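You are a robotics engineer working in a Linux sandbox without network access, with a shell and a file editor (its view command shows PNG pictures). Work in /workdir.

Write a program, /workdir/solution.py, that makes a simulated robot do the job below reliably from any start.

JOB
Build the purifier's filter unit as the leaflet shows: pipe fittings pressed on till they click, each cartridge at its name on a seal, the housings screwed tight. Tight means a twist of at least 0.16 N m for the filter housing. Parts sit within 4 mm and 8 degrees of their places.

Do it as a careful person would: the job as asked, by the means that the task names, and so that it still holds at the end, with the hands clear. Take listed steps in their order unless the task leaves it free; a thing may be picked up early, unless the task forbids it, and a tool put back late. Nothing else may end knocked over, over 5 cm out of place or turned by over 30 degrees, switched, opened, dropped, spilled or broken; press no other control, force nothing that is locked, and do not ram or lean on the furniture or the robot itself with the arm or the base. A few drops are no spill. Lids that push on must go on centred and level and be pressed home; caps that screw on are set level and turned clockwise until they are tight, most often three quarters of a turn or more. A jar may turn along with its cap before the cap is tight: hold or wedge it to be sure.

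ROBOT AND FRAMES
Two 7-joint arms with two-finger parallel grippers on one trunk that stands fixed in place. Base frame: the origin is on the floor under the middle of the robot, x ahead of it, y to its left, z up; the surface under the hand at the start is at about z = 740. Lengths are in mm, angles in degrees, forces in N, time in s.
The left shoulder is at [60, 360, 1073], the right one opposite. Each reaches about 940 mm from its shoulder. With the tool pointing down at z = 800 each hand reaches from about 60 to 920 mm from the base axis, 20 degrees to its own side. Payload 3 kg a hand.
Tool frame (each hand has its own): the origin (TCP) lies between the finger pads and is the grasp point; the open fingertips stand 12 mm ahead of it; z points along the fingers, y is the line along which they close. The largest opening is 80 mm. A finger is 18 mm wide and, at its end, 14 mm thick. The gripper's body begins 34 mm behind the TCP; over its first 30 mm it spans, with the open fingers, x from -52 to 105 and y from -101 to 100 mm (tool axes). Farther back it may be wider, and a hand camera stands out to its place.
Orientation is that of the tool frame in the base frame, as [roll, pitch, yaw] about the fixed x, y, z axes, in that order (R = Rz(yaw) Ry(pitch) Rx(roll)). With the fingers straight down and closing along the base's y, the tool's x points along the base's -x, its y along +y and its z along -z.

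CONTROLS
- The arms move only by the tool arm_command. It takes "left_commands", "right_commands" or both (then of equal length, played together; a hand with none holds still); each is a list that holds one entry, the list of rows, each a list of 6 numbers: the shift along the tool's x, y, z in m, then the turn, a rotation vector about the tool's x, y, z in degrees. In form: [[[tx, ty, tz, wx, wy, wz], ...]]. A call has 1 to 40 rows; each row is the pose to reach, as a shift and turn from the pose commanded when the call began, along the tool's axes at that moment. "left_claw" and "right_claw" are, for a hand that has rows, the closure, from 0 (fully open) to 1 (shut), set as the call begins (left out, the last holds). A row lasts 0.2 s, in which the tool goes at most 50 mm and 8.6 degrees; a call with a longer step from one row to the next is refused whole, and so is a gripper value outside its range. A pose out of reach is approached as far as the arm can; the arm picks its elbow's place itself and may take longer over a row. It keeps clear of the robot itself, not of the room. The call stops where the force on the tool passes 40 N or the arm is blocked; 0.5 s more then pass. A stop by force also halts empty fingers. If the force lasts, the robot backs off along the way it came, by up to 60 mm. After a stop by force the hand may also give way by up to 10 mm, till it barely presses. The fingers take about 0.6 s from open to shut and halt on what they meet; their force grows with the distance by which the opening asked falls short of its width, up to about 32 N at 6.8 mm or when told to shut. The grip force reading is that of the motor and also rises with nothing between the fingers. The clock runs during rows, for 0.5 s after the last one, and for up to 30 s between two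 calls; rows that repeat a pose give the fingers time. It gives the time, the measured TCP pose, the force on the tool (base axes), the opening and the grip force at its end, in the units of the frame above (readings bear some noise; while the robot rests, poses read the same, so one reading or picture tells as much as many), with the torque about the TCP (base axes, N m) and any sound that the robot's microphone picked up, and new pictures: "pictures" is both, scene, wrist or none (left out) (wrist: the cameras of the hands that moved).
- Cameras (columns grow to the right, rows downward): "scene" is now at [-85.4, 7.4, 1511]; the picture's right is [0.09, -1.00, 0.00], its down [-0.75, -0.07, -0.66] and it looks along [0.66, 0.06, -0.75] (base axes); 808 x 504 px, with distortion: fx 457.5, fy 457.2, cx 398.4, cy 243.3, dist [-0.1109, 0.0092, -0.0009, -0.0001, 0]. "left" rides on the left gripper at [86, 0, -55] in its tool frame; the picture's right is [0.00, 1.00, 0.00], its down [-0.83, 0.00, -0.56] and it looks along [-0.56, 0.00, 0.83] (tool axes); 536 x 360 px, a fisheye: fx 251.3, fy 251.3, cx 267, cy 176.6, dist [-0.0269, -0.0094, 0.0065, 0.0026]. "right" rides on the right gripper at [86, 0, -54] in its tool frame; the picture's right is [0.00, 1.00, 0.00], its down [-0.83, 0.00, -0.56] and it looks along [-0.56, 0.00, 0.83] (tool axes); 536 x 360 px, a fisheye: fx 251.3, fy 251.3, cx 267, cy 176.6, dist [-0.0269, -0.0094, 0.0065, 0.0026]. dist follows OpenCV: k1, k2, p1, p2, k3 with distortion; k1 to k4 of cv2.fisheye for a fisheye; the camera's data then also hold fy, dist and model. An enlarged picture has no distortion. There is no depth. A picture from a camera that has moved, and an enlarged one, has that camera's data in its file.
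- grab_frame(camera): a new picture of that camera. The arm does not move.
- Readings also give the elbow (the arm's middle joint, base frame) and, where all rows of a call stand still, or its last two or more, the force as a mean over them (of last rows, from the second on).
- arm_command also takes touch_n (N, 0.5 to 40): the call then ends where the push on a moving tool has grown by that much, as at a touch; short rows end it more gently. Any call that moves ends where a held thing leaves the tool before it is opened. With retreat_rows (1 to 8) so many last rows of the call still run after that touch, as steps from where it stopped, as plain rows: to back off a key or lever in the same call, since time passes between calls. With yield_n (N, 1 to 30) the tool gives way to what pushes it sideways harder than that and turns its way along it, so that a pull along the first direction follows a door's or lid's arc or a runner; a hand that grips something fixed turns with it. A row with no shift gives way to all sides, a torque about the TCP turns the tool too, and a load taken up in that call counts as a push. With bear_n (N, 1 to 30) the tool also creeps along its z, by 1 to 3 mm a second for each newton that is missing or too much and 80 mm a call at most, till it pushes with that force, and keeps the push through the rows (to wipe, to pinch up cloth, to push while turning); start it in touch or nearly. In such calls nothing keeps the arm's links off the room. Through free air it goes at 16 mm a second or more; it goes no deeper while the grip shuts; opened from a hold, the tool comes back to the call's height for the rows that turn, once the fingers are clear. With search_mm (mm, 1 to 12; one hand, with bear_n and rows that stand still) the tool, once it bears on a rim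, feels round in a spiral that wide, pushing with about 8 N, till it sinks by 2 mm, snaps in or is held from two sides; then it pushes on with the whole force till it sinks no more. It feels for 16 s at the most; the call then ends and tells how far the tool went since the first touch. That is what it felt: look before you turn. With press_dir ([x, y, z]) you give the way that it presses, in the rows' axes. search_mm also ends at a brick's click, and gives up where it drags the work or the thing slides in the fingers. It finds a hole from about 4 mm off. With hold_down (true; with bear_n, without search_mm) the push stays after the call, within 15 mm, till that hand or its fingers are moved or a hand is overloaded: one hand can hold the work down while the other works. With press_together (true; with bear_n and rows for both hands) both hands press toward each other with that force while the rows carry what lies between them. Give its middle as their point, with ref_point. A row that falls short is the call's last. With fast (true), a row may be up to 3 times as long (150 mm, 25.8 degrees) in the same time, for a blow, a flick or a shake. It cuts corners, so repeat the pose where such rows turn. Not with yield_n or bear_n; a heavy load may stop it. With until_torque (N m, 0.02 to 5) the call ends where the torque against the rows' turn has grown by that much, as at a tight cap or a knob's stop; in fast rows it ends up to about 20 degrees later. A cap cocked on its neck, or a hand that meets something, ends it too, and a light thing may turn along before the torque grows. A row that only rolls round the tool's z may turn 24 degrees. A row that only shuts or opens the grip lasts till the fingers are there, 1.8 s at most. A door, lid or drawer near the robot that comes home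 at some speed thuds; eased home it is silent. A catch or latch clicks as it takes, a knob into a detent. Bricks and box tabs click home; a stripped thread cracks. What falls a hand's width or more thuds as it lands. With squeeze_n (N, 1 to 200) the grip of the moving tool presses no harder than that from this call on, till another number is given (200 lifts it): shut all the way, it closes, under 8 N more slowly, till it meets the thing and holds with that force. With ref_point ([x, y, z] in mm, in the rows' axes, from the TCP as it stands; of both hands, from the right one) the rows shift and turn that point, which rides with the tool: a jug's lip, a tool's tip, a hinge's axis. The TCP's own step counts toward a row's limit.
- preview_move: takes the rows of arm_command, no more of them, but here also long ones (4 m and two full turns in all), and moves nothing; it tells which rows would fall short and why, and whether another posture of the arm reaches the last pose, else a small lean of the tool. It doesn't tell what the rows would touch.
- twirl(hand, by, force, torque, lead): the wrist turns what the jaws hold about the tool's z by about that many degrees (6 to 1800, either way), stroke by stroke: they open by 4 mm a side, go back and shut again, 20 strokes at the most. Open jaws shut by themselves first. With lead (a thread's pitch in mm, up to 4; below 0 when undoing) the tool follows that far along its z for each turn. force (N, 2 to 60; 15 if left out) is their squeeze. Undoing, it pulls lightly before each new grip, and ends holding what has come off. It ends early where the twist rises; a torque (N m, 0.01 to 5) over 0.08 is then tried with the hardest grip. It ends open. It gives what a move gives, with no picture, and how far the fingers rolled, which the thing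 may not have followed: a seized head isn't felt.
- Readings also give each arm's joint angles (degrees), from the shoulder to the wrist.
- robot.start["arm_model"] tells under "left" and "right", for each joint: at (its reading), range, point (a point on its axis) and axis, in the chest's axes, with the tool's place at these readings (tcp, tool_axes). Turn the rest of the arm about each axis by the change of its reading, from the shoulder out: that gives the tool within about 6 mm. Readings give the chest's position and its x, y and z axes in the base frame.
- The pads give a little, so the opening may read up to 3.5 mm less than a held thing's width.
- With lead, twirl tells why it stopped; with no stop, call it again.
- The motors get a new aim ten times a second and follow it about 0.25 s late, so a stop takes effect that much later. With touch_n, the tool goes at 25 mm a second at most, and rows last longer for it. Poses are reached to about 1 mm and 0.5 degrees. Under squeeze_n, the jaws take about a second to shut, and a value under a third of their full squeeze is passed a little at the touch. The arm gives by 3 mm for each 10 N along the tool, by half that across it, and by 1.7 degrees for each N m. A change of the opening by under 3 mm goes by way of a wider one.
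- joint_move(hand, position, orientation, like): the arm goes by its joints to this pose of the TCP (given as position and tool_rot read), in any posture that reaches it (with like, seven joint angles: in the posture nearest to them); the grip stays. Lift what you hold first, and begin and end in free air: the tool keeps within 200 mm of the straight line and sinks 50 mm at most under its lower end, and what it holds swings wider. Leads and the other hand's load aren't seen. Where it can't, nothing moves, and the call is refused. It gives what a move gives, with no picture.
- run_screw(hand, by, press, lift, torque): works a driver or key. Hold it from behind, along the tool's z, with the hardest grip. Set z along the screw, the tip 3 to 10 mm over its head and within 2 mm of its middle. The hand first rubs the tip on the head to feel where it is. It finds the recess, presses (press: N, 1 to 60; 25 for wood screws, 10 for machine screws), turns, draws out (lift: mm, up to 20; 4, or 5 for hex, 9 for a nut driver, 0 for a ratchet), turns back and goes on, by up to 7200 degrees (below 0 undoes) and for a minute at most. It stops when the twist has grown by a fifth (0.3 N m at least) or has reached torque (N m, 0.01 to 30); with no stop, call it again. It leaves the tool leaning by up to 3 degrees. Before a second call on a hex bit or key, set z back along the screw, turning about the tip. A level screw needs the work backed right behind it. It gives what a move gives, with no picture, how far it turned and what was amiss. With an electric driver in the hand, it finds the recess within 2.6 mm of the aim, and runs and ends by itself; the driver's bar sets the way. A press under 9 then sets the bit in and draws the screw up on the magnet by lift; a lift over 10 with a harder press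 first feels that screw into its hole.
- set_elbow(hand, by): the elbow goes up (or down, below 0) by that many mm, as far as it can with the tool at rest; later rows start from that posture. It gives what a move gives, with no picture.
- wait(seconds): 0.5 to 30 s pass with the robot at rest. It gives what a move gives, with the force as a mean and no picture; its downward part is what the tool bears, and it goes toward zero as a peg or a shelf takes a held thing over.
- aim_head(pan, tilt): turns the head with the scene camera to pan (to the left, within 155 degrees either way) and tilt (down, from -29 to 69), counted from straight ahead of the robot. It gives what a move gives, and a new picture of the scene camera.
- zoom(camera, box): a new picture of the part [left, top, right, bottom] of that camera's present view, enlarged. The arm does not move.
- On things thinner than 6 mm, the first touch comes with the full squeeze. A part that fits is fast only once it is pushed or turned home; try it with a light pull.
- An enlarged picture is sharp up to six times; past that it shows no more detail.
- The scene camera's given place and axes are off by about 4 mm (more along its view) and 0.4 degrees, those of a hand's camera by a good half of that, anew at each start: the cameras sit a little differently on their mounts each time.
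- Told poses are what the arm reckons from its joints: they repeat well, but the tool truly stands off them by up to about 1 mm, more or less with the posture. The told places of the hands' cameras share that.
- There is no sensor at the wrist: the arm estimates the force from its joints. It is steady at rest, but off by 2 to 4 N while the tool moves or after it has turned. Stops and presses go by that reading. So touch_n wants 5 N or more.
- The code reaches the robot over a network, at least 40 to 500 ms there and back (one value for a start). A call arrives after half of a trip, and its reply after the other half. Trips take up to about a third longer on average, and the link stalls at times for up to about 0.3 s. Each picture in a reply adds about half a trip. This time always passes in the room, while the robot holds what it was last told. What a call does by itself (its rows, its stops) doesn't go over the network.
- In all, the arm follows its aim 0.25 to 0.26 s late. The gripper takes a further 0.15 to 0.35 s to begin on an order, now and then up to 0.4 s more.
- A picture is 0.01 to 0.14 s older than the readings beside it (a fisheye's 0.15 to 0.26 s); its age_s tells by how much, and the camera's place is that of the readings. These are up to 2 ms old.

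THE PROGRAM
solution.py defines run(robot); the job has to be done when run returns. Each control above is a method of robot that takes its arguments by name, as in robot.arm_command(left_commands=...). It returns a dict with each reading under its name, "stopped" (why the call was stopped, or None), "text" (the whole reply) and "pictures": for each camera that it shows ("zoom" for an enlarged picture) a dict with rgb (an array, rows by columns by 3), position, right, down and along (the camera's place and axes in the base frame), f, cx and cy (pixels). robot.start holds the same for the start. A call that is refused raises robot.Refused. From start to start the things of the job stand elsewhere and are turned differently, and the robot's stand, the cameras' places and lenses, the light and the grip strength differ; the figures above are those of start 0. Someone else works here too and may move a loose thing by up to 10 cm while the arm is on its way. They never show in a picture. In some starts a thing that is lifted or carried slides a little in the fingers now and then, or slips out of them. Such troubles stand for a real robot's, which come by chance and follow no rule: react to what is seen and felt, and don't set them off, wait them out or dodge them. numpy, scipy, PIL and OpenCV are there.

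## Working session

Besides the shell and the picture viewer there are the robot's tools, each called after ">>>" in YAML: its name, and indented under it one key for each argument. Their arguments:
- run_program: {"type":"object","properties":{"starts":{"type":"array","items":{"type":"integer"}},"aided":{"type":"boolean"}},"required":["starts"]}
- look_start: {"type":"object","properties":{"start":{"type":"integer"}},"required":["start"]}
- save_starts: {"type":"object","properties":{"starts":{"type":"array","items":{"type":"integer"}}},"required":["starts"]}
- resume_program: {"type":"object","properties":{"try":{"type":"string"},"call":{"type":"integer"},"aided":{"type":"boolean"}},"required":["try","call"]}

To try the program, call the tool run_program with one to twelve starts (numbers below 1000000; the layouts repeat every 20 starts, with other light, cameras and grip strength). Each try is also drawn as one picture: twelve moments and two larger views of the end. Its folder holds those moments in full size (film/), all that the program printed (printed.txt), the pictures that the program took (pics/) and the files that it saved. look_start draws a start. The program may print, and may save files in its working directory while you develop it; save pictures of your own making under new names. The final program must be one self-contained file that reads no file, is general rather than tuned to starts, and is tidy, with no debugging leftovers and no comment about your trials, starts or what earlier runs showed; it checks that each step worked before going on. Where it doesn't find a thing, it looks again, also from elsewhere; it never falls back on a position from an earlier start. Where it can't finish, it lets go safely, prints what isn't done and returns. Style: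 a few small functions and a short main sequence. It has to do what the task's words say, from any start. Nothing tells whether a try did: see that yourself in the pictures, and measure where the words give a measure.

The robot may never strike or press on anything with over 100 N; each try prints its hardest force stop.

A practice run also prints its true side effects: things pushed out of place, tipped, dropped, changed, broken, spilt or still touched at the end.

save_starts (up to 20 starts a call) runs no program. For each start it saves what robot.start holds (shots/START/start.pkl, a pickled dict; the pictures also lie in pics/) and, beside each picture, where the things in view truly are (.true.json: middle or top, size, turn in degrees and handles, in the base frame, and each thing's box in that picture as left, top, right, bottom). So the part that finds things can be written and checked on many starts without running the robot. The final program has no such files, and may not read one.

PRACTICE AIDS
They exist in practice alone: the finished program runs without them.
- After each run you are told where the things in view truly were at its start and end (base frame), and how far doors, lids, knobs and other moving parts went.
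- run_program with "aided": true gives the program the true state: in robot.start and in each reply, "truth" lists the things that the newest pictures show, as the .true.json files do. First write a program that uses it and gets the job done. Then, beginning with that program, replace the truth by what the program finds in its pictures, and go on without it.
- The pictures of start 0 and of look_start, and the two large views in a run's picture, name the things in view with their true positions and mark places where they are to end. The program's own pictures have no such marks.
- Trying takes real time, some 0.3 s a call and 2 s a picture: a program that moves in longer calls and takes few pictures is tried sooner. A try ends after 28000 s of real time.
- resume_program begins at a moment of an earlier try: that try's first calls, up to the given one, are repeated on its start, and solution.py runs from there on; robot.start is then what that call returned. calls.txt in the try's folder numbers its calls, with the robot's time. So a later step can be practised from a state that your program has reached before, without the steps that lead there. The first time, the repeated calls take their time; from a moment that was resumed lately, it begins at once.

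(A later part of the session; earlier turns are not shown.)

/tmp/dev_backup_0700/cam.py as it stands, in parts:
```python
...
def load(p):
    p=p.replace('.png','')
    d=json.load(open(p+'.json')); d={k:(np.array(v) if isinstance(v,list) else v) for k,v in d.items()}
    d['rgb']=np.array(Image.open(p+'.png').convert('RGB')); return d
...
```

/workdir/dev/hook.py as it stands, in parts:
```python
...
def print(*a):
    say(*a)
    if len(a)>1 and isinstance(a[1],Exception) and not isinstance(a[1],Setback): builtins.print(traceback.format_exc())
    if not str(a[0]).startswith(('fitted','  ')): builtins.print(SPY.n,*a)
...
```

>>> run_program:
  starts: [300,301,302,303,304,306,307,308,311,315,317,319]
  aided: true

```text
start 300: the program ran to its end; ended at 1201 s after 708 calls; force stops 0; side effects: none; picture: runs/019_start300/film.png
truly, at the start (base frame, mm): filter base middle [683.0, 13.0, 774.0], turned -90.0 degrees; rubber seal middle [479.0, 130.0, 745.0], turned -145.0 degrees; sediment cartridge middle [569.0, -234.0, 776.0], turned -21.0 degrees; rubber seal middle [568.0, -41.0, 745.0], turned 40.0 degrees; carbon cartridge middle [527.0, 293.0, 776.0], turned -108.0 degrees; rubber seal middle [557.0, 176.0, 745.0], turned -178.0 degrees; membrane cartridge middle [583.0, 83.0, 776.0], turned 85.0 degrees; rubber seal middle [405.0, -273.0, 745.0], turned 121.0 degrees; mineral cartridge middle [648.0, -281.0, 776.0], turned -151.0 degrees; filter housing middle [653.0, 264.0, 800.0], turned -149.0 degrees; filter housing middle [745.0, -219.0, 800.0], turned -83.0 degrees; filter housing middle [743.0, 237.0, 800.0], turned -101.0 degrees; filter housing middle [838.0, -297.0, 800.0], turned -135.0 degrees; link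 pipe middle [528.0, -103.0, 757.0], turned 5.0 degrees; link pipe middle [426.0, 11.0, 757.0], turned 24.0 degrees; link pipe middle [470.0, -103.0, 757.0], turned -95.0 degrees
truly, at the end (base frame, mm): filter base middle [683.0, 13.0, 774.0], turned -90.0 degrees; rubber seal middle [707.0, 124.0, 785.0], turned -131.0 degrees; sediment cartridge middle [707.0, 124.0, 826.0], turned 9.0 degrees; rubber seal middle [707.0, -98.0, 785.0], turned 99.0 degrees; carbon cartridge middle [707.0, 50.0, 826.0], turned -122.0 degrees; rubber seal middle [706.0, -24.0, 785.0], turned 150.0 degrees; membrane cartridge middle [707.0, -23.0, 826.0], turned 39.0 degrees; rubber seal middle [706.0, 51.0, 785.0], turned 151.0 degrees; mineral cartridge middle [707.0, -98.0, 826.0], turned -137.0 degrees; filter housing middle [706.0, -24.0, 828.0], turned 1.0 degrees; filter housing middle [707.0, 50.0, 828.0], turned 142.0 degrees; filter housing middle [707.0, 124.0, 828.0], turned 79.0 degrees; filter housing middle [706.0, -98.0, 828.0], turned 59.0 degrees; link pipe middle [641.0, 13.0, 785.0], turned 89.0 degrees; link pipe middle [641.0, 87.0, 785.0], turned 90.0 degrees; link pipe middle [640.0, -61.0, 785.0], turned -90.0 degrees

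start 301: the program ran to its end; ended at 1197 s after 690 calls; force stops 0; side effects: none; picture: runs/019_start301/film.png
truly, at the start (base frame, mm): filter base middle [682.0, -6.0, 774.0], turned -89.0 degrees; rubber seal middle [538.0, 144.0, 745.0], turned -72.0 degrees; sediment cartridge middle [555.0, -159.0, 776.0], turned 134.0 degrees; rubber seal middle [437.0, -246.0, 745.0], turned 74.0 degrees; carbon cartridge middle [676.0, 294.0, 776.0], turned -136.0 degrees; rubber seal middle [357.0, 158.0, 745.0], turned 156.0 degrees; membrane cartridge middle [661.0, 208.0, 776.0], turned -52.0 degrees; rubber seal middle [602.0, -327.0, 745.0], turned -56.0 degrees; mineral cartridge middle [752.0, -299.0, 776.0], turned -157.0 degrees; filter housing middle [766.0, 196.0, 800.0], turned -101.0 degrees; filter housing middle [615.0, -252.0, 800.0], turned 131.0 degrees; filter housing middle [780.0, 300.0, 800.0], turned -169.0 degrees; filter housing middle [839.0, -330.0, 800.0], turned 79.0 degrees; link pipe middle [518.0, 89.0, 757.0], turned -142.0 degrees; link pipe middle [469.0, -109.0, 757.0], turned 68.0 degrees; link pipe middle [383.0, -127.0, 757.0], turned -63.0 degrees
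truly, at the end (base frame, mm): filter base middle [682.0, -7.0, 774.0], turned -89.0 degrees; rubber seal middle [705.0, 31.0, 785.0], turned -116.0 degrees; sediment cartridge middle [704.0, 104.0, 826.0], turned 152.0 degrees; rubber seal middle [703.0, 105.0, 785.0], turned 105.0 degrees; carbon cartridge middle [705.0, 30.0, 826.0], turned 165.0 degrees; rubber seal middle [707.0, -43.0, 785.0], turned 83.0 degrees; membrane cartridge middle [707.0, -43.0, 826.0], turned -111.0 degrees; rubber seal middle [708.0, -117.0, 785.0], turned -91.0 degrees; mineral cartridge middle [709.0, -117.0, 826.0], turned 144.0 degrees; filter housing middle [704.0, 105.0, 828.0], turned 66.0 degrees; filter housing middle [707.0, -43.0, 828.0], turned -48.0 degrees; filter housing middle [705.0, 31.0, 828.0], turned -18.0 degrees; filter housing middle [709.0, -117.0, 828.0], turned -85.0 degrees; link pipe middle [638.0, 66.0, 785.0], turned -88.0 degrees; link pipe middle [642.0, -82.0, 785.0], turned 92.0 degrees; link pipe middle [640.0, -8.0, 785.0], turned -89.0 degrees
323 setback: the seal is not where it was

start 302: the program ran to its end; ended at 1070 s after 627 calls; force stops 0; side effects: none; picture: runs/019_start302/film.png
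truly, at the start (base frame, mm): filter base middle [705.0, 125.0, 774.0], turned -87.0 degrees; rubber seal middle [454.0, 280.0, 745.0], turned -109.0 degrees; sediment cartridge middle [559.0, 4.0, 776.0], turned 13.0 degrees; rubber seal middle [381.0, -19.0, 745.0], turned -63.0 degrees; carbon cartridge middle [560.0, 379.0, 776.0], turned 165.0 degrees; rubber seal middle [507.0, 436.0, 745.0], turned -11.0 degrees; membrane cartridge middle [546.0, 257.0, 776.0], turned -32.0 degrees; rubber seal middle [409.0, -76.0, 745.0], turned -146.0 degrees; mineral cartridge middle [507.0, -96.0, 776.0], turned 70.0 degrees; filter housing middle [666.0, 393.0, 800.0], turned -142.0 degrees; filter housing middle [701.0, -99.0, 800.0], turned -80.0 degrees; filter housing middle [758.0, 464.0, 800.0], turned 20.0 degrees; filter housing middle [847.0, -86.0, 800.0], turned 116.0 degrees; link pipe middle [473.0, 217.0, 757.0], turned 140.0 degrees; link pipe middle [581.0, 151.0, 757.0], turned -80.0 degrees; link pipe middle [547.0, 67.0, 757.0], turned -111.0 degrees
truly, at the end (base frame, mm): filter base middle [702.0, 125.0, 774.0], turned -87.0 degrees; rubber seal middle [720.0, 237.0, 785.0], turned -151.0 degrees; sediment cartridge middle [720.0, 237.0, 826.0], turned 47.0 degrees; rubber seal middle [724.0, 163.0, 785.0], turned -32.0 degrees; carbon cartridge middle [724.0, 163.0, 826.0], turned 124.0 degrees; rubber seal middle [733.0, 16.0, 785.0], turned -173.0 degrees; membrane cartridge middle [729.0, 89.0, 826.0], turned -44.0 degrees; rubber seal middle [728.0, 90.0, 785.0], turned -67.0 degrees; mineral cartridge middle [733.0, 16.0, 826.0], turned 89.0 degrees; filter housing middle [720.0, 237.0, 828.0], turned 26.0 degrees; filter housing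 middle [724.0, 163.0, 828.0], turned 149.0 degrees; filter housing middle [728.0, 89.0, 828.0], turned 159.0 degrees; filter housing middle [733.0, 15.0, 828.0], turned -30.0 degrees; link pipe middle [665.0, 48.0, 785.0], turned 94.0 degrees; link pipe middle [656.0, 196.0, 785.0], turned -85.0 degrees; link pipe middle [660.0, 122.0, 785.0], turned -86.0 degrees

start 303: the program ran to its end; ended at 1676 s after 881 calls; force stops 1, the hardest at 40 N; side effects: none; picture: runs/019_start303/film.png
truly, at the start (base frame, mm): filter base middle [797.0, 44.0, 774.0], turned -89.0 degrees; rubber seal middle [519.0, 168.0, 745.0], turned 114.0 degrees; sediment cartridge middle [664.0, -126.0, 776.0], turned -121.0 degrees; rubber seal middle [552.0, -209.0, 745.0], turned -37.0 degrees; carbon cartridge middle [704.0, 333.0, 776.0], turned -23.0 degrees; rubber seal middle [657.0, 254.0, 745.0], turned 92.0 degrees; membrane cartridge middle [677.0, 185.0, 776.0], turned 7.0 degrees; rubber seal middle [603.0, -227.0, 745.0], turned -176.0 degrees; mineral cartridge middle [713.0, -258.0, 776.0], turned 18.0 degrees; filter housing middle [756.0, 249.0, 800.0], turned -84.0 degrees; filter housing middle [761.0, -177.0, 800.0], turned -172.0 degrees; filter housing middle [808.0, 354.0, 800.0], turned 100.0 degrees; filter housing middle [847.0, -182.0, 800.0], turned -171.0 degrees; link pipe middle [680.0, 28.0, 757.0], turned -10.0 degrees; link pipe middle [686.0, 107.0, 757.0], turned 78.0 degrees; link pipe middle [546.0, -25.0, 757.0], turned 110.0 degrees
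truly, at the end (base frame, mm): filter base middle [665.0, 43.0, 774.0], turned -78.0 degrees; rubber seal middle [710.0, -61.0, 785.0], turned 65.0 degrees; sediment cartridge middle [666.0, 156.0, 826.0], turned 41.0 degrees; rubber seal middle [681.0, 84.0, 785.0], turned -54.0 degrees; carbon cartridge middle [681.0, 84.0, 826.0], turned 33.0 degrees; rubber seal middle [666.0, 156.0, 785.0], turned 103.0 degrees; membrane cartridge middle [696.0, 12.0, 826.0], turned -111.0 degrees; rubber seal middle [695.0, 12.0, 785.0], turned -92.0 degrees; mineral cartridge middle [711.0, -61.0, 826.0], turned 15.0 degrees; filter housing middle [695.0, 12.0, 828.0], turned 33.0 degrees; filter housing middle [681.0, 84.0, 828.0], turned 94.0 degrees; filter housing middle [666.0, 157.0, 828.0], turned -98.0 degrees; filter housing middle [710.0, -61.0, 828.0], turned 66.0 degrees; link pipe middle [623.0, 35.0, 785.0], turned 102.0 degrees; link pipe middle [609.0, 107.0, 785.0], turned 101.0 degrees; link pipe middle [638.0, -38.0, 785.0], turned 102.0 degrees
31 setback: stopped in row 15 (left hand): the held thing left the tool; the commanded pose is now the measured one
156 setback: the base did not come near enough
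361 setback: the restrictor is not where it was
376 setback: the hand met something

start 304: the program ran to its end; ended at 1084 s after 629 calls; force stops 0; side effects: none; picture: runs/019_start304/film.png
truly, at the start (base frame, mm): filter base middle [707.0, 143.0, 774.0], turned -90.0 degrees; rubber seal middle [559.0, 321.0, 745.0], turned 149.0 degrees; sediment cartridge middle [581.0, 2.0, 776.0], turned 168.0 degrees; rubber seal middle [423.0, -26.0, 745.0], turned 51.0 degrees; carbon cartridge middle [625.0, 360.0, 776.0], turned -116.0 degrees; rubber seal middle [474.0, 432.0, 745.0], turned 88.0 degrees; membrane cartridge middle [605.0, 253.0, 776.0], turned -107.0 degrees; rubber seal middle [487.0, -92.0, 745.0], turned -113.0 degrees; mineral cartridge middle [718.0, -169.0, 776.0], turned -66.0 degrees; filter housing middle [726.0, 387.0, 800.0], turned -94.0 degrees; filter housing middle [710.0, -70.0, 800.0], turned -118.0 degrees; filter housing middle [813.0, 398.0, 800.0], turned -162.0 degrees; filter housing middle [824.0, -17.0, 800.0], turned -124.0 degrees; link pipe middle [607.0, 171.0, 757.0], turned -76.0 degrees; link pipe middle [469.0, 105.0, 757.0], turned 33.0 degrees; link pipe middle [577.0, -97.0, 757.0], turned 67.0 degrees
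truly, at the end (base frame, mm): filter base middle [707.0, 143.0, 774.0], turned -90.0 degrees; rubber seal middle [731.0, 32.0, 785.0], turned 131.0 degrees; sediment cartridge middle [731.0, 254.0, 826.0], turned -177.0 degrees; rubber seal middle [732.0, 180.0, 785.0], turned 110.0 degrees; carbon cartridge middle [732.0, 180.0, 826.0], turned 169.0 degrees; rubber seal middle [731.0, 106.0, 785.0], turned -34.0 degrees; membrane cartridge middle [731.0, 106.0, 826.0], turned -154.0 degrees; rubber seal middle [731.0, 254.0, 785.0], turned -81.0 degrees; mineral cartridge middle [731.0, 32.0, 826.0], turned -85.0 degrees; filter housing middle [731.0, 254.0, 828.0], turned 71.0 degrees; filter housing middle [731.0, 106.0, 828.0], turned 77.0 degrees; filter housing middle [731.0, 180.0, 828.0], turned 3.0 degrees; filter housing middle [731.0, 32.0, 828.0], turned 86.0 degrees; link pipe middle [665.0, 69.0, 785.0], turned -90.0 degrees; link pipe middle [665.0, 217.0, 785.0], turned 90.0 degrees; link pipe middle [665.0, 143.0, 785.0], turned 90.0 degrees

start 306: the program ran to its end; ended at 1112 s after 673 calls; force stops 0; side effects: none; picture: runs/019_start306/film.png
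truly, at the start (base frame, mm): filter base middle [689.0, 148.0, 774.0], turned -90.0 degrees; rubber seal middle [545.0, 248.0, 745.0], turned 160.0 degrees; sediment cartridge middle [507.0, -49.0, 776.0], turned -7.0 degrees; rubber seal middle [432.0, -49.0, 745.0], turned 164.0 degrees; carbon cartridge middle [500.0, 369.0, 776.0], turned 164.0 degrees; rubber seal middle [427.0, 385.0, 745.0], turned -124.0 degrees; membrane cartridge middle [581.0, 373.0, 776.0], turned -107.0 degrees; rubber seal middle [387.0, -121.0, 745.0], turned 116.0 degrees; mineral cartridge middle [577.0, -100.0, 776.0], turned 81.0 degrees; filter housing middle [657.0, 391.0, 800.0], turned -3.0 degrees; filter housing middle [665.0, -96.0, 800.0], turned -58.0 degrees; filter housing middle [881.0, 411.0, 800.0], turned 144.0 degrees; filter housing middle [757.0, -120.0, 800.0], turned 114.0 degrees; link pipe middle [439.0, 245.0, 757.0], turned 30.0 degrees; link pipe middle [448.0, 32.0, 757.0], turned -145.0 degrees; link pipe middle [548.0, 146.0, 757.0], turned -163.0 degrees
truly, at the end (base frame, mm): filter base middle [687.0, 149.0, 774.0], turned -88.0 degrees; rubber seal middle [713.0, 112.0, 785.0], turned 146.0 degrees; sediment cartridge middle [708.0, 260.0, 826.0], turned 22.0 degrees; rubber seal middle [709.0, 260.0, 785.0], turned -167.0 degrees; carbon cartridge middle [711.0, 186.0, 826.0], turned 150.0 degrees; rubber seal middle [715.0, 39.0, 785.0], turned -66.0 degrees; membrane cartridge middle [713.0, 112.0, 826.0], turned -121.0 degrees; rubber seal middle [710.0, 186.0, 785.0], turned 163.0 degrees; mineral cartridge middle [714.0, 38.0, 826.0], turned 82.0 degrees; filter housing middle [710.0, 186.0, 828.0], turned 162.0 degrees; filter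 housing middle [708.0, 260.0, 828.0], turned 153.0 degrees; filter housing middle [712.0, 112.0, 828.0], turned -94.0 degrees; filter housing middle [715.0, 38.0, 828.0], turned -49.0 degrees; link pipe middle [645.0, 147.0, 785.0], turned -88.0 degrees; link pipe middle [647.0, 73.0, 785.0], turned -88.0 degrees; link pipe middle [643.0, 221.0, 785.0], turned 92.0 degrees

start 307: the program ran to its end; ended at 1116 s after 676 calls; force stops 0; side effects: none; picture: runs/019_start307/film.png
truly, at the start (base frame, mm): filter base middle [675.0, 185.0, 774.0], turned -90.0 degrees; rubber seal middle [506.0, 472.0, 745.0], turned -59.0 degrees; sediment cartridge middle [550.0, 97.0, 776.0], turned -22.0 degrees; rubber seal middle [375.0, 16.0, 745.0], turned -132.0 degrees; carbon cartridge middle [701.0, 460.0, 776.0], turned 119.0 degrees; rubber seal middle [351.0, 348.0, 745.0], turned -156.0 degrees; membrane cartridge middle [553.0, 354.0, 776.0], turned -165.0 degrees; rubber seal middle [363.0, -95.0, 745.0], turned 40.0 degrees; mineral cartridge middle [554.0, -104.0, 776.0], turned 99.0 degrees; filter housing middle [649.0, 385.0, 800.0], turned -86.0 degrees; filter housing middle [663.0, -37.0, 800.0], turned -146.0 degrees; filter housing middle [767.0, 423.0, 800.0], turned 0.0 degrees; filter housing middle [831.0, -98.0, 800.0], turned -15.0 degrees; link pipe middle [505.0, 216.0, 757.0], turned -119.0 degrees; link pipe middle [435.0, 262.0, 757.0], turned 171.0 degrees; link pipe middle [395.0, 141.0, 757.0], turned 91.0 degrees
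truly, at the end (base frame, mm): filter base middle [675.0, 185.0, 774.0], turned -90.0 degrees; rubber seal middle [699.0, 296.0, 785.0], turned -165.0 degrees; sediment cartridge middle [699.0, 296.0, 826.0], turned 8.0 degrees; rubber seal middle [699.0, 148.0, 785.0], turned -147.0 degrees; carbon cartridge middle [699.0, 222.0, 826.0], turned 88.0 degrees; rubber seal middle [699.0, 75.0, 785.0], turned -179.0 degrees; membrane cartridge middle [700.0, 148.0, 826.0], turned -165.0 degrees; rubber seal middle [699.0, 222.0, 785.0], turned 85.0 degrees; mineral cartridge middle [700.0, 75.0, 826.0], turned 98.0 degrees; filter housing middle [699.0, 148.0, 828.0], turned 94.0 degrees; filter housing middle [699.0, 222.0, 828.0], turned 50.0 degrees; filter housing middle [699.0, 296.0, 828.0], turned -180.0 degrees; filter housing middle [699.0, 74.0, 828.0], turned -146.0 degrees; link pipe middle [633.0, 259.0, 785.0], turned 90.0 degrees; link pipe middle [633.0, 111.0, 785.0], turned 90.0 degrees; link pipe middle [633.0, 185.0, 785.0], turned 90.0 degrees
149 setback: stopped in row 9 (left hand): the held thing left the tool; the commanded pose is now the measured one
338 setback: the seal is not where it was

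start 308: the program ran to its end; ended at 1152 s after 670 calls; force stops 0; side effects: none; picture: runs/019_start308/film.png
truly, at the start (base frame, mm): filter base middle [747.0, 71.0, 774.0], turned -84.0 degrees; rubber seal middle [601.0, 183.0, 745.0], turned 88.0 degrees; sediment cartridge middle [600.0, 47.0, 776.0], turned -26.0 degrees; rubber seal middle [523.0, -42.0, 745.0], turned 167.0 degrees; carbon cartridge middle [615.0, 360.0, 776.0], turned -36.0 degrees; rubber seal middle [419.0, 295.0, 745.0], turned 15.0 degrees; membrane cartridge middle [653.0, 283.0, 776.0], turned -69.0 degrees; rubber seal middle [476.0, -124.0, 745.0], turned -156.0 degrees; mineral cartridge middle [663.0, -266.0, 776.0], turned 20.0 degrees; filter housing middle [766.0, 288.0, 800.0], turned -147.0 degrees; filter housing middle [777.0, -155.0, 800.0], turned -50.0 degrees; filter housing middle [929.0, 349.0, 800.0], turned 173.0 degrees; filter housing middle [806.0, -254.0, 800.0], turned -21.0 degrees; link pipe middle [497.0, 150.0, 757.0], turned 49.0 degrees; link pipe middle [516.0, 54.0, 757.0], turned 88.0 degrees; link pipe middle [566.0, -22.0, 757.0], turned -93.0 degrees
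truly, at the end (base frame, mm): filter base middle [714.0, 71.0, 774.0], turned -81.0 degrees; rubber seal middle [754.0, -35.0, 785.0], turned 126.0 degrees; sediment cartridge middle [721.0, 184.0, 826.0], turned -19.0 degrees; rubber seal middle [721.0, 185.0, 785.0], turned -142.0 degrees; carbon cartridge middle [732.0, 112.0, 826.0], turned -42.0 degrees; rubber seal middle [743.0, 39.0, 785.0], turned -36.0 degrees; membrane cartridge middle [743.0, 38.0, 826.0], turned -120.0 degrees; rubber seal middle [732.0, 111.0, 785.0], turned -145.0 degrees; mineral cartridge middle [754.0, -34.0, 826.0], turned 29.0 degrees; filter housing middle [721.0, 185.0, 828.0], turned 12.0 degrees; filter housing middle [743.0, 38.0, 828.0], turned 108.0 degrees; filter housing middle [732.0, 112.0, 828.0], turned -44.0 degrees; filter housing middle [754.0, -35.0, 828.0], turned 169.0 degrees; link pipe middle [661.0, 138.0, 785.0], turned 99.0 degrees; link pipe middle [684.0, -8.0, 785.0], turned 99.0 degrees; link pipe middle [672.0, 65.0, 785.0], turned -81.0 degrees

start 311: the program ran to its end; ended at 1309 s after 751 calls; force stops 0; side effects: none; picture: runs/019_start311/film.png
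truly, at the start (base frame, mm): filter base middle [743.0, 30.0, 774.0], turned -78.0 degrees; rubber seal middle [552.0, 68.0, 745.0], turned -51.0 degrees; sediment cartridge middle [623.0, -175.0, 776.0], turned 7.0 degrees; rubber seal middle [502.0, -145.0, 745.0], turned -20.0 degrees; carbon cartridge middle [623.0, 353.0, 776.0], turned -18.0 degrees; rubber seal middle [477.0, 203.0, 745.0], turned -15.0 degrees; membrane cartridge middle [584.0, 159.0, 776.0], turned 73.0 degrees; rubber seal middle [456.0, -256.0, 745.0], turned -146.0 degrees; mineral cartridge middle [591.0, -263.0, 776.0], turned -56.0 degrees; filter housing middle [743.0, 262.0, 800.0], turned 115.0 degrees; filter housing middle [725.0, -202.0, 800.0], turned 57.0 degrees; filter housing middle [827.0, 244.0, 800.0], turned -97.0 degrees; filter housing middle [818.0, -237.0, 800.0], turned 3.0 degrees; link pipe middle [579.0, 220.0, 757.0], turned -13.0 degrees; link pipe middle [478.0, 29.0, 757.0], turned -31.0 degrees; link pipe middle [601.0, -48.0, 757.0], turned -31.0 degrees
truly, at the end (base frame, mm): filter base middle [706.0, 30.0, 774.0], turned -74.0 degrees; rubber seal middle [698.0, 143.0, 785.0], turned -109.0 degrees; sediment cartridge middle [698.0, 143.0, 826.0], turned 38.0 degrees; rubber seal middle [740.0, 1.0, 785.0], turned -63.0 degrees; carbon cartridge middle [719.0, 73.0, 826.0], turned -17.0 degrees; rubber seal middle [719.0, 72.0, 785.0], turned -89.0 degrees; membrane cartridge middle [740.0, 1.0, 826.0], turned 45.0 degrees; rubber seal middle [760.0, -70.0, 785.0], turned -131.0 degrees; mineral cartridge middle [760.0, -69.0, 826.0], turned -55.0 degrees; filter housing middle [699.0, 143.0, 828.0], turned -64.0 degrees; filter housing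 middle [760.0, -70.0, 828.0], turned -92.0 degrees; filter housing middle [719.0, 72.0, 828.0], turned -66.0 degrees; filter housing middle [740.0, 1.0, 828.0], turned -161.0 degrees; link pipe middle [686.0, -53.0, 785.0], turned -74.0 degrees; link pipe middle [666.0, 18.0, 785.0], turned -74.0 degrees; link pipe middle [645.0, 90.0, 785.0], turned -74.0 degrees
142 setback: the orange elbow is not where it was
187 setback: things stand otherwise than planned
222 setback: things stand otherwise than planned
232 setback: things stand otherwise than planned
264 setback: things stand otherwise than planned

start 315: the program ran to its end; ended at 1223 s after 636 calls; force stops 1, the hardest at 40 N; side effects: none; picture: runs/019_start315/film.png
truly, at the start (base frame, mm): filter base middle [745.0, 42.0, 774.0], turned -98.0 degrees; rubber seal middle [455.0, 262.0, 745.0], turned 172.0 degrees; sediment cartridge middle [600.0, -141.0, 776.0], turned 180.0 degrees; rubber seal middle [569.0, -14.0, 745.0], turned -22.0 degrees; carbon cartridge middle [562.0, 262.0, 776.0], turned -79.0 degrees; rubber seal middle [629.0, 355.0, 745.0], turned 31.0 degrees; membrane cartridge middle [605.0, 84.0, 776.0], turned 136.0 degrees; rubber seal middle [393.0, -157.0, 745.0], turned -173.0 degrees; mineral cartridge middle [603.0, -205.0, 776.0], turned 170.0 degrees; filter housing middle [741.0, 304.0, 800.0], turned -80.0 degrees; filter housing middle [760.0, -222.0, 800.0], turned -114.0 degrees; filter housing middle [863.0, 316.0, 800.0], turned 5.0 degrees; filter housing middle [862.0, -244.0, 800.0], turned -105.0 degrees; link pipe middle [458.0, 103.0, 757.0], turned 161.0 degrees; link pipe middle [489.0, 11.0, 757.0], turned -178.0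 degrees; link pipe middle [461.0, -92.0, 757.0], turned -77.0 degrees
truly, at the end (base frame, mm): filter base middle [712.0, 42.0, 774.0], turned -96.0 degrees; rubber seal middle [740.0, 77.0, 785.0], turned 135.0 degrees; sediment cartridge middle [747.0, 150.0, 826.0], turned -156.0 degrees; rubber seal middle [747.0, 150.0, 785.0], turned -57.0 degrees; carbon cartridge middle [739.0, 77.0, 826.0], turned -83.0 degrees; rubber seal middle [725.0, -70.0, 785.0], turned 106.0 degrees; membrane cartridge middle [733.0, 3.0, 826.0], turned 131.0 degrees; rubber seal middle [733.0, 3.0, 785.0], turned -134.0 degrees; mineral cartridge middle [726.0, -70.0, 826.0], turned 179.0 degrees; filter housing middle [747.0, 150.0, 828.0], turned 79.0 degrees; filter housing middle [733.0, 3.0, 828.0], turned 76.0 degrees; filter housing middle [740.0, 77.0, 828.0], turned 150.0 degrees; filter housing middle [725.0, -71.0, 828.0], turned 115.0 degrees; link pipe middle [678.0, 120.0, 785.0], turned 84.0 degrees; link pipe middle [663.0, -27.0, 785.0], turned -96.0 degrees; link pipe middle [670.0, 46.0, 785.0], turned -96.0 degrees
297 setback: the seal is not where it was

start 317: the program ran to its end; ended at 1011 s after 586 calls; force stops 0; side effects: none; picture: runs/019_start317/film.png
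truly, at the start (base frame, mm): filter base middle [701.0, 42.0, 774.0], turned 75.0 degrees; rubber seal middle [529.0, 154.0, 745.0], turned -150.0 degrees; sediment cartridge middle [520.0, -118.0, 776.0], turned 179.0 degrees; rubber seal middle [408.0, -146.0, 745.0], turned 80.0 degrees; carbon cartridge middle [546.0, 336.0, 776.0], turned -98.0 degrees; rubber seal middle [353.0, 223.0, 745.0], turned 51.0 degrees; membrane cartridge middle [642.0, 309.0, 776.0], turned 95.0 degrees; rubber seal middle [343.0, -92.0, 745.0], turned 97.0 degrees; mineral cartridge middle [527.0, -195.0, 776.0], turned -31.0 degrees; filter housing middle [726.0, 289.0, 800.0], turned -27.0 degrees; filter housing middle [701.0, -234.0, 800.0], turned -84.0 degrees; filter housing middle [829.0, 313.0, 800.0], turned -125.0 degrees; filter housing middle [775.0, -220.0, 800.0], turned 7.0 degrees; link pipe middle [555.0, 25.0, 757.0], turned -2.0 degrees; link pipe middle [552.0, 94.0, 757.0], turned 90.0 degrees; link pipe middle [484.0, -44.0, 757.0], turned -2.0 degrees
truly, at the end (base frame, mm): filter base middle [701.0, 44.0, 774.0], turned 75.0 degrees; rubber seal middle [650.0, -58.0, 785.0], turned -164.0 degrees; sediment cartridge middle [650.0, -57.0, 826.0], turned 180.0 degrees; rubber seal middle [669.0, 14.0, 785.0], turned 125.0 degrees; carbon cartridge middle [669.0, 14.0, 826.0], turned -96.0 degrees; rubber seal middle [707.0, 157.0, 785.0], turned 37.0 degrees; membrane cartridge middle [688.0, 85.0, 826.0], turned 171.0 degrees; rubber seal middle [688.0, 86.0, 785.0], turned -174.0 degrees; mineral cartridge middle [707.0, 157.0, 826.0], turned 0.0 degrees; filter housing middle [688.0, 86.0, 828.0], turned 124.0 degrees; filter housing middle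 [650.0, -57.0, 828.0], turned 126.0 degrees; filter housing middle [707.0, 157.0, 828.0], turned 41.0 degrees; filter housing middle [669.0, 14.0, 828.0], turned -158.0 degrees; link pipe middle [742.0, 33.0, 785.0], turned -105.0 degrees; link pipe middle [723.0, -39.0, 785.0], turned 75.0 degrees; link pipe middle [761.0, 104.0, 785.0], turned -104.0 degrees

start 319: the program ran to its end; ended at 1414 s after 784 calls; force stops 0; side effects: none; picture: runs/019_start319/film.png
truly, at the start (base frame, mm): filter base middle [712.0, 97.0, 774.0], turned -97.0 degrees; rubber seal middle [337.0, 155.0, 745.0], turned -21.0 degrees; sediment cartridge middle [570.0, -138.0, 776.0], turned 82.0 degrees; rubber seal middle [444.0, 57.0, 745.0], turned -52.0 degrees; carbon cartridge middle [397.0, 306.0, 776.0], turned -135.0 degrees; rubber seal middle [307.0, 252.0, 745.0], turned -46.0 degrees; membrane cartridge middle [584.0, 200.0, 776.0], turned -80.0 degrees; rubber seal middle [421.0, -75.0, 745.0], turned 0.0 degrees; mineral cartridge middle [658.0, -211.0, 776.0], turned 111.0 degrees; filter housing middle [664.0, 337.0, 800.0], turned -82.0 degrees; filter housing middle [674.0, -114.0, 800.0], turned -104.0 degrees; filter housing middle [776.0, 375.0, 800.0], turned -74.0 degrees; filter housing middle [792.0, -189.0, 800.0], turned 113.0 degrees; link pipe middle [507.0, 86.0, 757.0], turned -157.0 degrees; link pipe middle [482.0, 193.0, 757.0], turned -109.0 degrees; link pipe middle [545.0, -1.0, 757.0], turned 16.0 degrees
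truly, at the end (base frame, mm): filter base middle [712.0, 97.0, 774.0], turned -97.0 degrees; rubber seal middle [741.0, 130.0, 785.0], turned 151.0 degrees; sediment cartridge middle [751.0, 203.0, 826.0], turned 119.0 degrees; rubber seal middle [751.0, 204.0, 785.0], turned -61.0 degrees; carbon cartridge middle [741.0, 131.0, 826.0], turned -158.0 degrees; rubber seal middle [731.0, 57.0, 785.0], turned -147.0 degrees; membrane cartridge middle [732.0, 57.0, 826.0], turned -103.0 degrees; rubber seal middle [722.0, -16.0, 785.0], turned 37.0 degrees; mineral cartridge middle [722.0, -16.0, 826.0], turned 103.0 degrees; filter housing middle [731.0, 57.0, 828.0], turned 180.0 degrees; filter housing middle [741.0, 130.0, 828.0], turned 128.0 degrees; filter housing middle [750.0, 204.0, 828.0], turned 98.0 degrees; filter housing middle [722.0, -16.0, 828.0], turned -74.0 degrees; link pipe middle [671.0, 102.0, 785.0], turned -97.0 degrees; link pipe middle [661.0, 29.0, 785.0], turned -97.0 degrees; link pipe middle [680.0, 176.0, 785.0], turned 83.0 degrees
146 setback: things stand otherwise than planned
155 setback: things stand otherwise than planned
165 setback: things stand otherwise than planned
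174 setback: things stand otherwise than planned
184 setback: things stand otherwise than planned
193 setback: things stand otherwise than planned
224 setback: things stand otherwise than planned
233 setback: things stand otherwise than planned
```

```bash
cd /workdir/dev; export OMP_NUM_THREADS=1 OPENBLAS_NUM_THREADS=1
cat > t38.py <<'EOF'
import pickle,sys,re,glob,numpy as np
wrap=lambda a:(a+180)%360-180
fin=[]
for d in sorted(sum([glob.glob('/workdir/runs/'+p+'*') for p in sys.argv[1:]],[])):
    L=pickle.load(open(d+'/log.pkl','rb')); pos=None; row=[]
    def hs(r,p):
        c=[t for t in r.get('truth',[]) if 'housing' in t['name'] and np.hypot(*(np.array(t['centre'][:2])-p[:2]))<10]
        b=[t for t in r.get('truth',[]) if 'base' in t['name']]
        return (c[0]['yaw']-b[0]['yaw'],b[0]['yaw']) if c and b else None
    def flush():
        row.append('%d(b%+d) %s'%(tot,wrap(by-b0),' '.join(tq[3:]))); fin.append(tot)
    prev=None
    for i,(n,name,kw,r,st) in enumerate(L):
        isT=name=='arm_command' and kw.get('bear_n')==6
        if isT and pos is None:
            h='left' if 'left_commands' in kw else 'right'; pos=np.array(r[h+'_position']); y,b0=hs(prev,pos); tot=0; tq=[]
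        if isT: tq.append('%.2f'%(r[h+'_moment'][2]-L[i+1][3][h+'_moment'][2]))
        if pos is not None and name=='preview_move': flush(); pos=None
        if pos is not None and name=='arm_command' and hs(r,pos) is not None:
            y2,by=hs(r,pos); dlt=(y-y2)%360; tot+=dlt-360*(dlt>320); y=y2
        if 'left_position' in r: prev=r
    if pos is not None: flush()
    print(d[-3:],' | '.join(row),' snaps',sum(len(re.findall('snap',' '.join(re.findall('heard:.*',e[3].get('text',''))))) for e in L),{w for e in L for w in re.findall('heard:(.*)',e[3].get('text',''))})
print(np.sort(fin))
EOF
python3 t38.py 019
```

```text
300 899(b+0) 0.48 | 900(b+0) 0.53 | 900(b+0) 0.33 | 900(b+0) 0.29  snaps 6 {' snap'}
301 900(b+0) 0.50 | 900(b+0) 0.47 | 900(b+0) 0.37 | 900(b+0) 0.49  snaps 6 {' snap'}
302 899(b+0) 0.16 0.40 | 900(b+0) 0.47 | 900(b+0) 0.60 | 900(b+0) 0.41  snaps 6 {' snap'}
303 900(b+0) 0.39 | 901(b+0) 0.41 | 900(b+0) 0.48 | 900(b+0) 0.25  snaps 6 {' snap'}
304 899(b+0) 0.34 | 900(b+0) 0.28 | 900(b+0) 0.42 | 901(b+0) 0.43  snaps 6 {' snap'}
306 900(b+0) 0.71 | 900(b+0) 0.44 | 900(b+0) 0.38 | 901(b+1) 0.59  snaps 6 {' snap'}
307 900(b+0) 0.40 | 900(b+0) 0.34 | 900(b+0) 0.49 | 901(b+0) 0.45  snaps 6 {' snap'}
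308 900(b+0) 0.09 0.72 | 900(b+0) 0.64 | 900(b+0) 0.64 | 900(b+0) 0.63  snaps 6 {' snap'}
311 900(b+0) 0.80 | 900(b+0) 0.93 | 900(b+0) 0.39 | 900(b+0) 0.43  snaps 6 {' snap'}
315 900(b+0) 0.65 | 900(b+0) 0.34 | 900(b+0) 0.73 | 900(b+0) 0.76  snaps 6 {' snap'}
317 902(b+0) 0.58 | 900(b+0) 0.52 | 899(b+0) 0.68 | 900(b+0) 0.46  snaps 6 {' snap'}
319 900(b+0) 0.54 | 900(b+0) 0.29 | 900(b+0) 0.57 | 900(b+0) 0.45  snaps 6 {' snap'}
[899. 899. 899. 899. 900. 900. 900. 900. 900. 900. 900. 900. 900. 900.
 900. 900. 900. 900. 900. 900. 900. 900. 900. 900. 900. 900. 900. 900.
 900. 900. 900. 900. 900. 900. 900. 900. 900. 900. 900. 900. 900. 900.
 900. 901. 901. 901. 901. 902.]
```

```bash
cd /workdir; awk -F'[][ ]' '$2>=138 && $2<=275' runs/019_start319/dev.txt | cut -c1-190; echo ======; awk -F'[][ ]' '$2>=136 && $2<=300' runs/019_start311/dev.txt | cut -c1-190
```

```text
[140 254s] PICK orange elbow left [510. -16.] -> [688. 232. 767.] grip 33/13 cost 73 tilt 30 yaw -86->-187
[146 268s] setback: things stand otherwise than planned
[152 279s] PICK orange elbow left [510. -19.] -> [685. 233. 768.] grip 33/13 cost 75 tilt -30 yaw -87->-7
[155 289s] setback: things stand otherwise than planned
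[159 298s] PICK orange elbow left [510. -18.] -> [685. 233. 768.] grip 33/13 cost 121 tilt 30 yaw -87->-187
[165 315s] setback: things stand otherwise than planned
[171 326s] PICK orange elbow left [510. -19.] -> [685. 233. 768.] grip 33/13 cost 153 tilt -30 yaw -87->-7
[174 336s] setback: things stand otherwise than planned
[178 344s] PICK orange elbow left [510. -18.] -> [685. 233. 768.] grip 33/13 cost 165 tilt 30 yaw -87->-187
[184 361s] setback: things stand otherwise than planned
[190 372s] PICK orange elbow left [510. -19.] -> [685. 233. 768.] grip 33/13 cost 121 tilt -30 yaw -87->-7
[193 382s] setback: things stand otherwise than planned
[198 390s] PICK housing left [661. 337.] -> [ 350. -110.  740.] grip 120/33 cost 44 tilt 15 yaw -105->-30
[206 407s]   gripped gap 33.1 ('err', array([ 1. , -1.2]))
[210 415s]   load [ 31.66  -0.23 115.95] tilt 0.4 ('err', array([ 0.1, -0.2, -0.2]), 'true tilt', 0)
[213 418s]   load [ 31.63  -0.17 115.94] tilt 0.3 ('err', array([ 0.6, -0.3,  0.1]), 'true tilt', 1)
[214 419s]   lined up [ 349.87 -110.18  860.17] ('base err', array([-1.4,  0.1, -0.1]), np.float64(-0.1))
[215 421s]   call {'touch_n': 5} [350.3, -110.0, 860.4] [0.4, -0.7, 0.2] 33.1 stopped in row 3 (left hand): the force on the tool changed by as much as w []
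[219 424s] PICK orange elbow left [510. -18.] -> [685. 233. 768.] grip 33/13 cost 172 tilt 30 yaw -87->-187
[224 434s] setback: things stand otherwise than planned
[230 445s] PICK orange elbow left [510. -19.] -> [685. 233. 768.] grip 33/13 cost 191 tilt -30 yaw -86->-7
[233 456s] setback: things stand otherwise than planned
[237 463s] PICK orange elbow left [510. -18.] -> [685. 233. 768.] grip 33/13 cost 175 tilt -30 yaw -87->-187
[246 484s]   gripped gap 12.0 None
[249 490s]   load [-17.81  -0.03  29.56] tilt 0.3 None
[252 493s]   load [-17.9    0.09  29.51] tilt 0.1 None
[253 494s]   lined up [686.71 232.66 802.05] ('base err', array([-1.7, -0.9, -0.5]), np.float64(-0.6))
[254 496s]   call {'touch_n': 6} [686.6, 232.1, 809.9] [-0.7, 0.7, -1.0] 12.0 stopped in row 4 (left hand): the force on the tool changed by as much as w []
[255 498s]   call {'bear_n': 20} [686.3, 232.7, 801.2] [-3.6, 3.0, 20.1] 12.0  ['heard: snap']
[255 498s]   pushed [-0.41  0.04 -0.85] heard: snap
[260 504s] fitted: orange elbow
[266 516s] PICK housing right [ 671. -114.] -> [500. -30. 740.] grip 118/33 cost 6 tilt 0 yaw 60->90
[275 531s]   gripped gap 33.0 ('err', array([-0.9, -0.5]))
======
[137 254s] PICK orange elbow left [486. -92.] -> [629. 144. 767.] grip 30/13 cost 29 tilt 0 yaw -40->16
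[142 264s]   FORGET orange elbow [483. -91. 756.]
[142 264s] setback: the orange elbow is not where it was
[148 276s] PICK orange elbow right [428. -41.] -> [624. 144. 768.] grip 30/13 cost 48 tilt -0 yaw -215->-164
[157 298s]   gripped gap 11.8 None
[160 303s]   load [-2.31 -0.09 31.88] tilt 0.3 None
[163 306s]   load [-1.9  -0.05 31.47] tilt 0.5 None
[164 307s]   lined up [628.92 145.74 798.41] ('base err', array([-0.6,  0.3, -1.1]), np.float64(0.2))
[165 309s]   call {'touch_n': 6} [628.6, 145.7, 807.0] [0.5, -0.1, -0.1] 11.8 stopped in row 5 (right hand): the force on the tool changed by as much as  []
[166 311s]   pushed [ 0.68  0.16 -0.71] 
[171 318s]   call {'bear_n': 20} [629.1, 146.0, 798.1] [-6.4, -6.5, 19.6] 11.8  ['heard: snap']
[176 324s] fitted: orange elbow
[181 335s] PICK blue elbow left [873. 337.] -> [500. -26. 740.] grip 33/13 cost 110 tilt 30 yaw -48->-90
[187 348s] setback: things stand otherwise than planned
[194 358s] PICK housing right [ 719. -204.] -> [380. 270. 740.] grip 118/33 cost 20 tilt 0 yaw -0->60
[203 375s]   gripped gap 32.8 ('err', array([-0.9, -0.9]))
[207 383s]   load [ -0.45  -0.65 119.66] tilt 0.5 ('err', array([-0.6, -0.6, -1.8]), 'true tilt', 0)
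[210 386s]   load [ -0.5   -0.53 119.87] tilt 0.4 ('err', array([ 0.1,  0.1, -1.2]), 'true tilt', 1)
[211 387s]   lined up [379.36 268.82 859.86] ('base err', array([-4. , -1.3,  0.2]), np.float64(-0.1))
[219 401s] PICK blue elbow left [876. 336.] -> [ 697. -110.  768.] grip 33/13 cost 161 tilt 30 yaw -51->16
[222 408s] setback: things stand otherwise than planned
[226 415s] PICK blue elbow left [873. 338.] -> [ 392. -157.  740.] grip 33/13 cost 122 tilt 30 yaw -50->-120
[232 431s] setback: things stand otherwise than planned
[239 441s] PICK housing left [824. 243.] -> [410. -50. 740.] grip 118/33 cost 27 tilt 0 yaw 45->-120
[248 459s]   gripped gap 32.8 ('err', array([-0.1, -1.2]))
[252 468s]   load [ -0.76   0.11 119.49] tilt 0.0 ('err', array([-0.1, -0.6, -1.2]), 'true tilt', 0)
[255 470s]   load [ -0.83   0.17 119.68] tilt 0.1 ('err', array([-1. , -0.5, -1.8]), 'true tilt', 0)
[256 472s]   lined up [410.64 -48.89 859.68] ('base err', array([-4. , -1.4,  0.2]), np.float64(-0.1))
[257 473s]   call {'touch_n': 5} [410.3, -49.0, 858.7] [0.8, 0.9, -0.8] 32.8 stopped in row 3 (left hand): the force on the tool changed by as much as w []
[261 476s] PICK blue elbow left [875. 335.] -> [ 697. -110.  768.] grip 33/13 cost 184 tilt 30 yaw -51->16
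[264 483s] setback: things stand otherwise than planned
[268 490s] PICK blue elbow left [875. 337.] -> [542. -37. 740.] grip 32/13 cost 151 tilt 15 yaw -50->-120
[277 510s]   gripped gap 11.8 None
[281 518s]   load [ 5.51 -0.32 33.02] tilt 0.4 None
[284 520s]   load [ 6.14 -0.19 32.4 ] tilt 0.8 None
[285 522s]   lined up [543.28 -34.61 772.87] ('base err', array([-4. , -1.4,  0.2]), np.float64(-0.1))
[286 523s]   call {'touch_n': 5} [543.2, -34.8, 771.6] [-1.8, 0.2, 1.3] 11.8 stopped in row 3 (left hand): the force on the tool changed by as much as w []
[292 533s] PICK blue elbow right [543. -35.] -> [ 697. -110.  768.] grip 32/13 cost 109 tilt -15 yaw 60->16
```

```bash
cd /workdir/dev; export OMP_NUM_THREADS=1 OPENBLAS_NUM_THREADS=1; cat > t39.py <<'EOF'
import pickle,sys,numpy as np
np.set_printoptions(precision=1,suppress=True,linewidth=200)
L=pickle.load(open('/workdir/runs/'+sys.argv[1]+'/log.pkl','rb')); a,b=map(int,sys.argv[2:4]); prev=None; truth=[]
for n,name,kw,r,st in L:
    if st and a<=n<=b:
        out=[]
        if prev:
            for k,P,seat in st['parts']:
                c=[Q for k2,Q,_ in prev[1]['parts'] if k2==k and np.hypot(*(P-Q)[:2,3])<25]
                t=[x for x in truth if k.split()[0] in x['name'] and np.hypot(*(P[:2,3]-x['centre'][:2]))<25]
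                e=' err%s'%(P[:2,3]-t[0]['centre'][:2]) if t else ''
                if not c: out.append('NEW %s%s'%(k,P[:2,3])+e)
                elif seat is None and np.hypot(*(P-c[0])[:2,3])>1.5: out.append('%s%s d%s'%(k,P[:2,3].round(),(P-c[0])[:2,3])+e)
            for k,Q,_ in prev[1]['parts']:
                if not [P for k2,P,_ in st['parts'] if k2==k and np.hypot(*(P-Q)[:2,3])<25]: out.append('GONE %s%s'%(k,Q[:2,3]))
            if np.hypot(*(st['base']-prev[1]['base'])[:2,3])>1: out.append('base d%s'%(st['base']-prev[1]['base'])[:2,3])
            print(prev[0],prev[2],prev[1]['where'][-2:],'; '.join(out))
        prev=(n,st,kw['camera'])
    if 'truth' in r and len(r['truth'])>10: truth=r['truth']
EOF
python3 t39.py 019_start319 130 240 | cut -c1-330
```

```text
132 right ['line_up', 'look'] NEW orange elbow[509.3 -16.4]
137 right ['let_go', 'look'] 
143 left ['close_in', 'look'] seal[421. -74.] d[2.  0.7] err[0.2 0.6]; orange elbow[510. -18.] d[ 0.8 -1.9]
146 left ['close_in', 'look'] 
151 scene ['sweep', 'overview'] base d[-2.1  2. ]
155 left ['close_in', 'look'] 
158 scene ['sweep', 'overview'] 
162 left ['close_in', 'look'] 
165 left ['close_in', 'look'] orange elbow[510. -19.] d[-0.4 -1.5]
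170 scene ['sweep', 'overview'] 
174 left ['close_in', 'look'] orange elbow[510. -18.] d[-0.5  1.6]
177 scene ['sweep', 'overview'] 
181 left ['close_in', 'look'] 
184 left ['close_in', 'look'] 
189 scene ['sweep', 'overview'] 
193 left ['close_in', 'look'] 
196 scene ['sweep', 'overview'] 
200 left ['close_in', 'look'] housing[665. 336.] d[ 3.4 -0.6] err[ 0.6 -0.8]; blue elbow[574. 370.] d[ 2.2 -1. ]
203 left ['close_in', 'look'] GONE housing[664.6 336.2]
210 left ['line_up', 'look'] seal[422. -75.] d[ 1.5 -0.3] err[0.9 0.2]
213 left ['line_up', 'look'] NEW housing[ 350.5 -109.4] err[ 0.5 -0.4]
218 left ['let_go', 'look'] 
221 left ['close_in', 'look'] 
224 left ['close_in', 'look'] 
229 scene ['sweep', 'overview'] 
233 left ['close_in', 'look'] 
236 scene ['sweep', 'overview'] 
```

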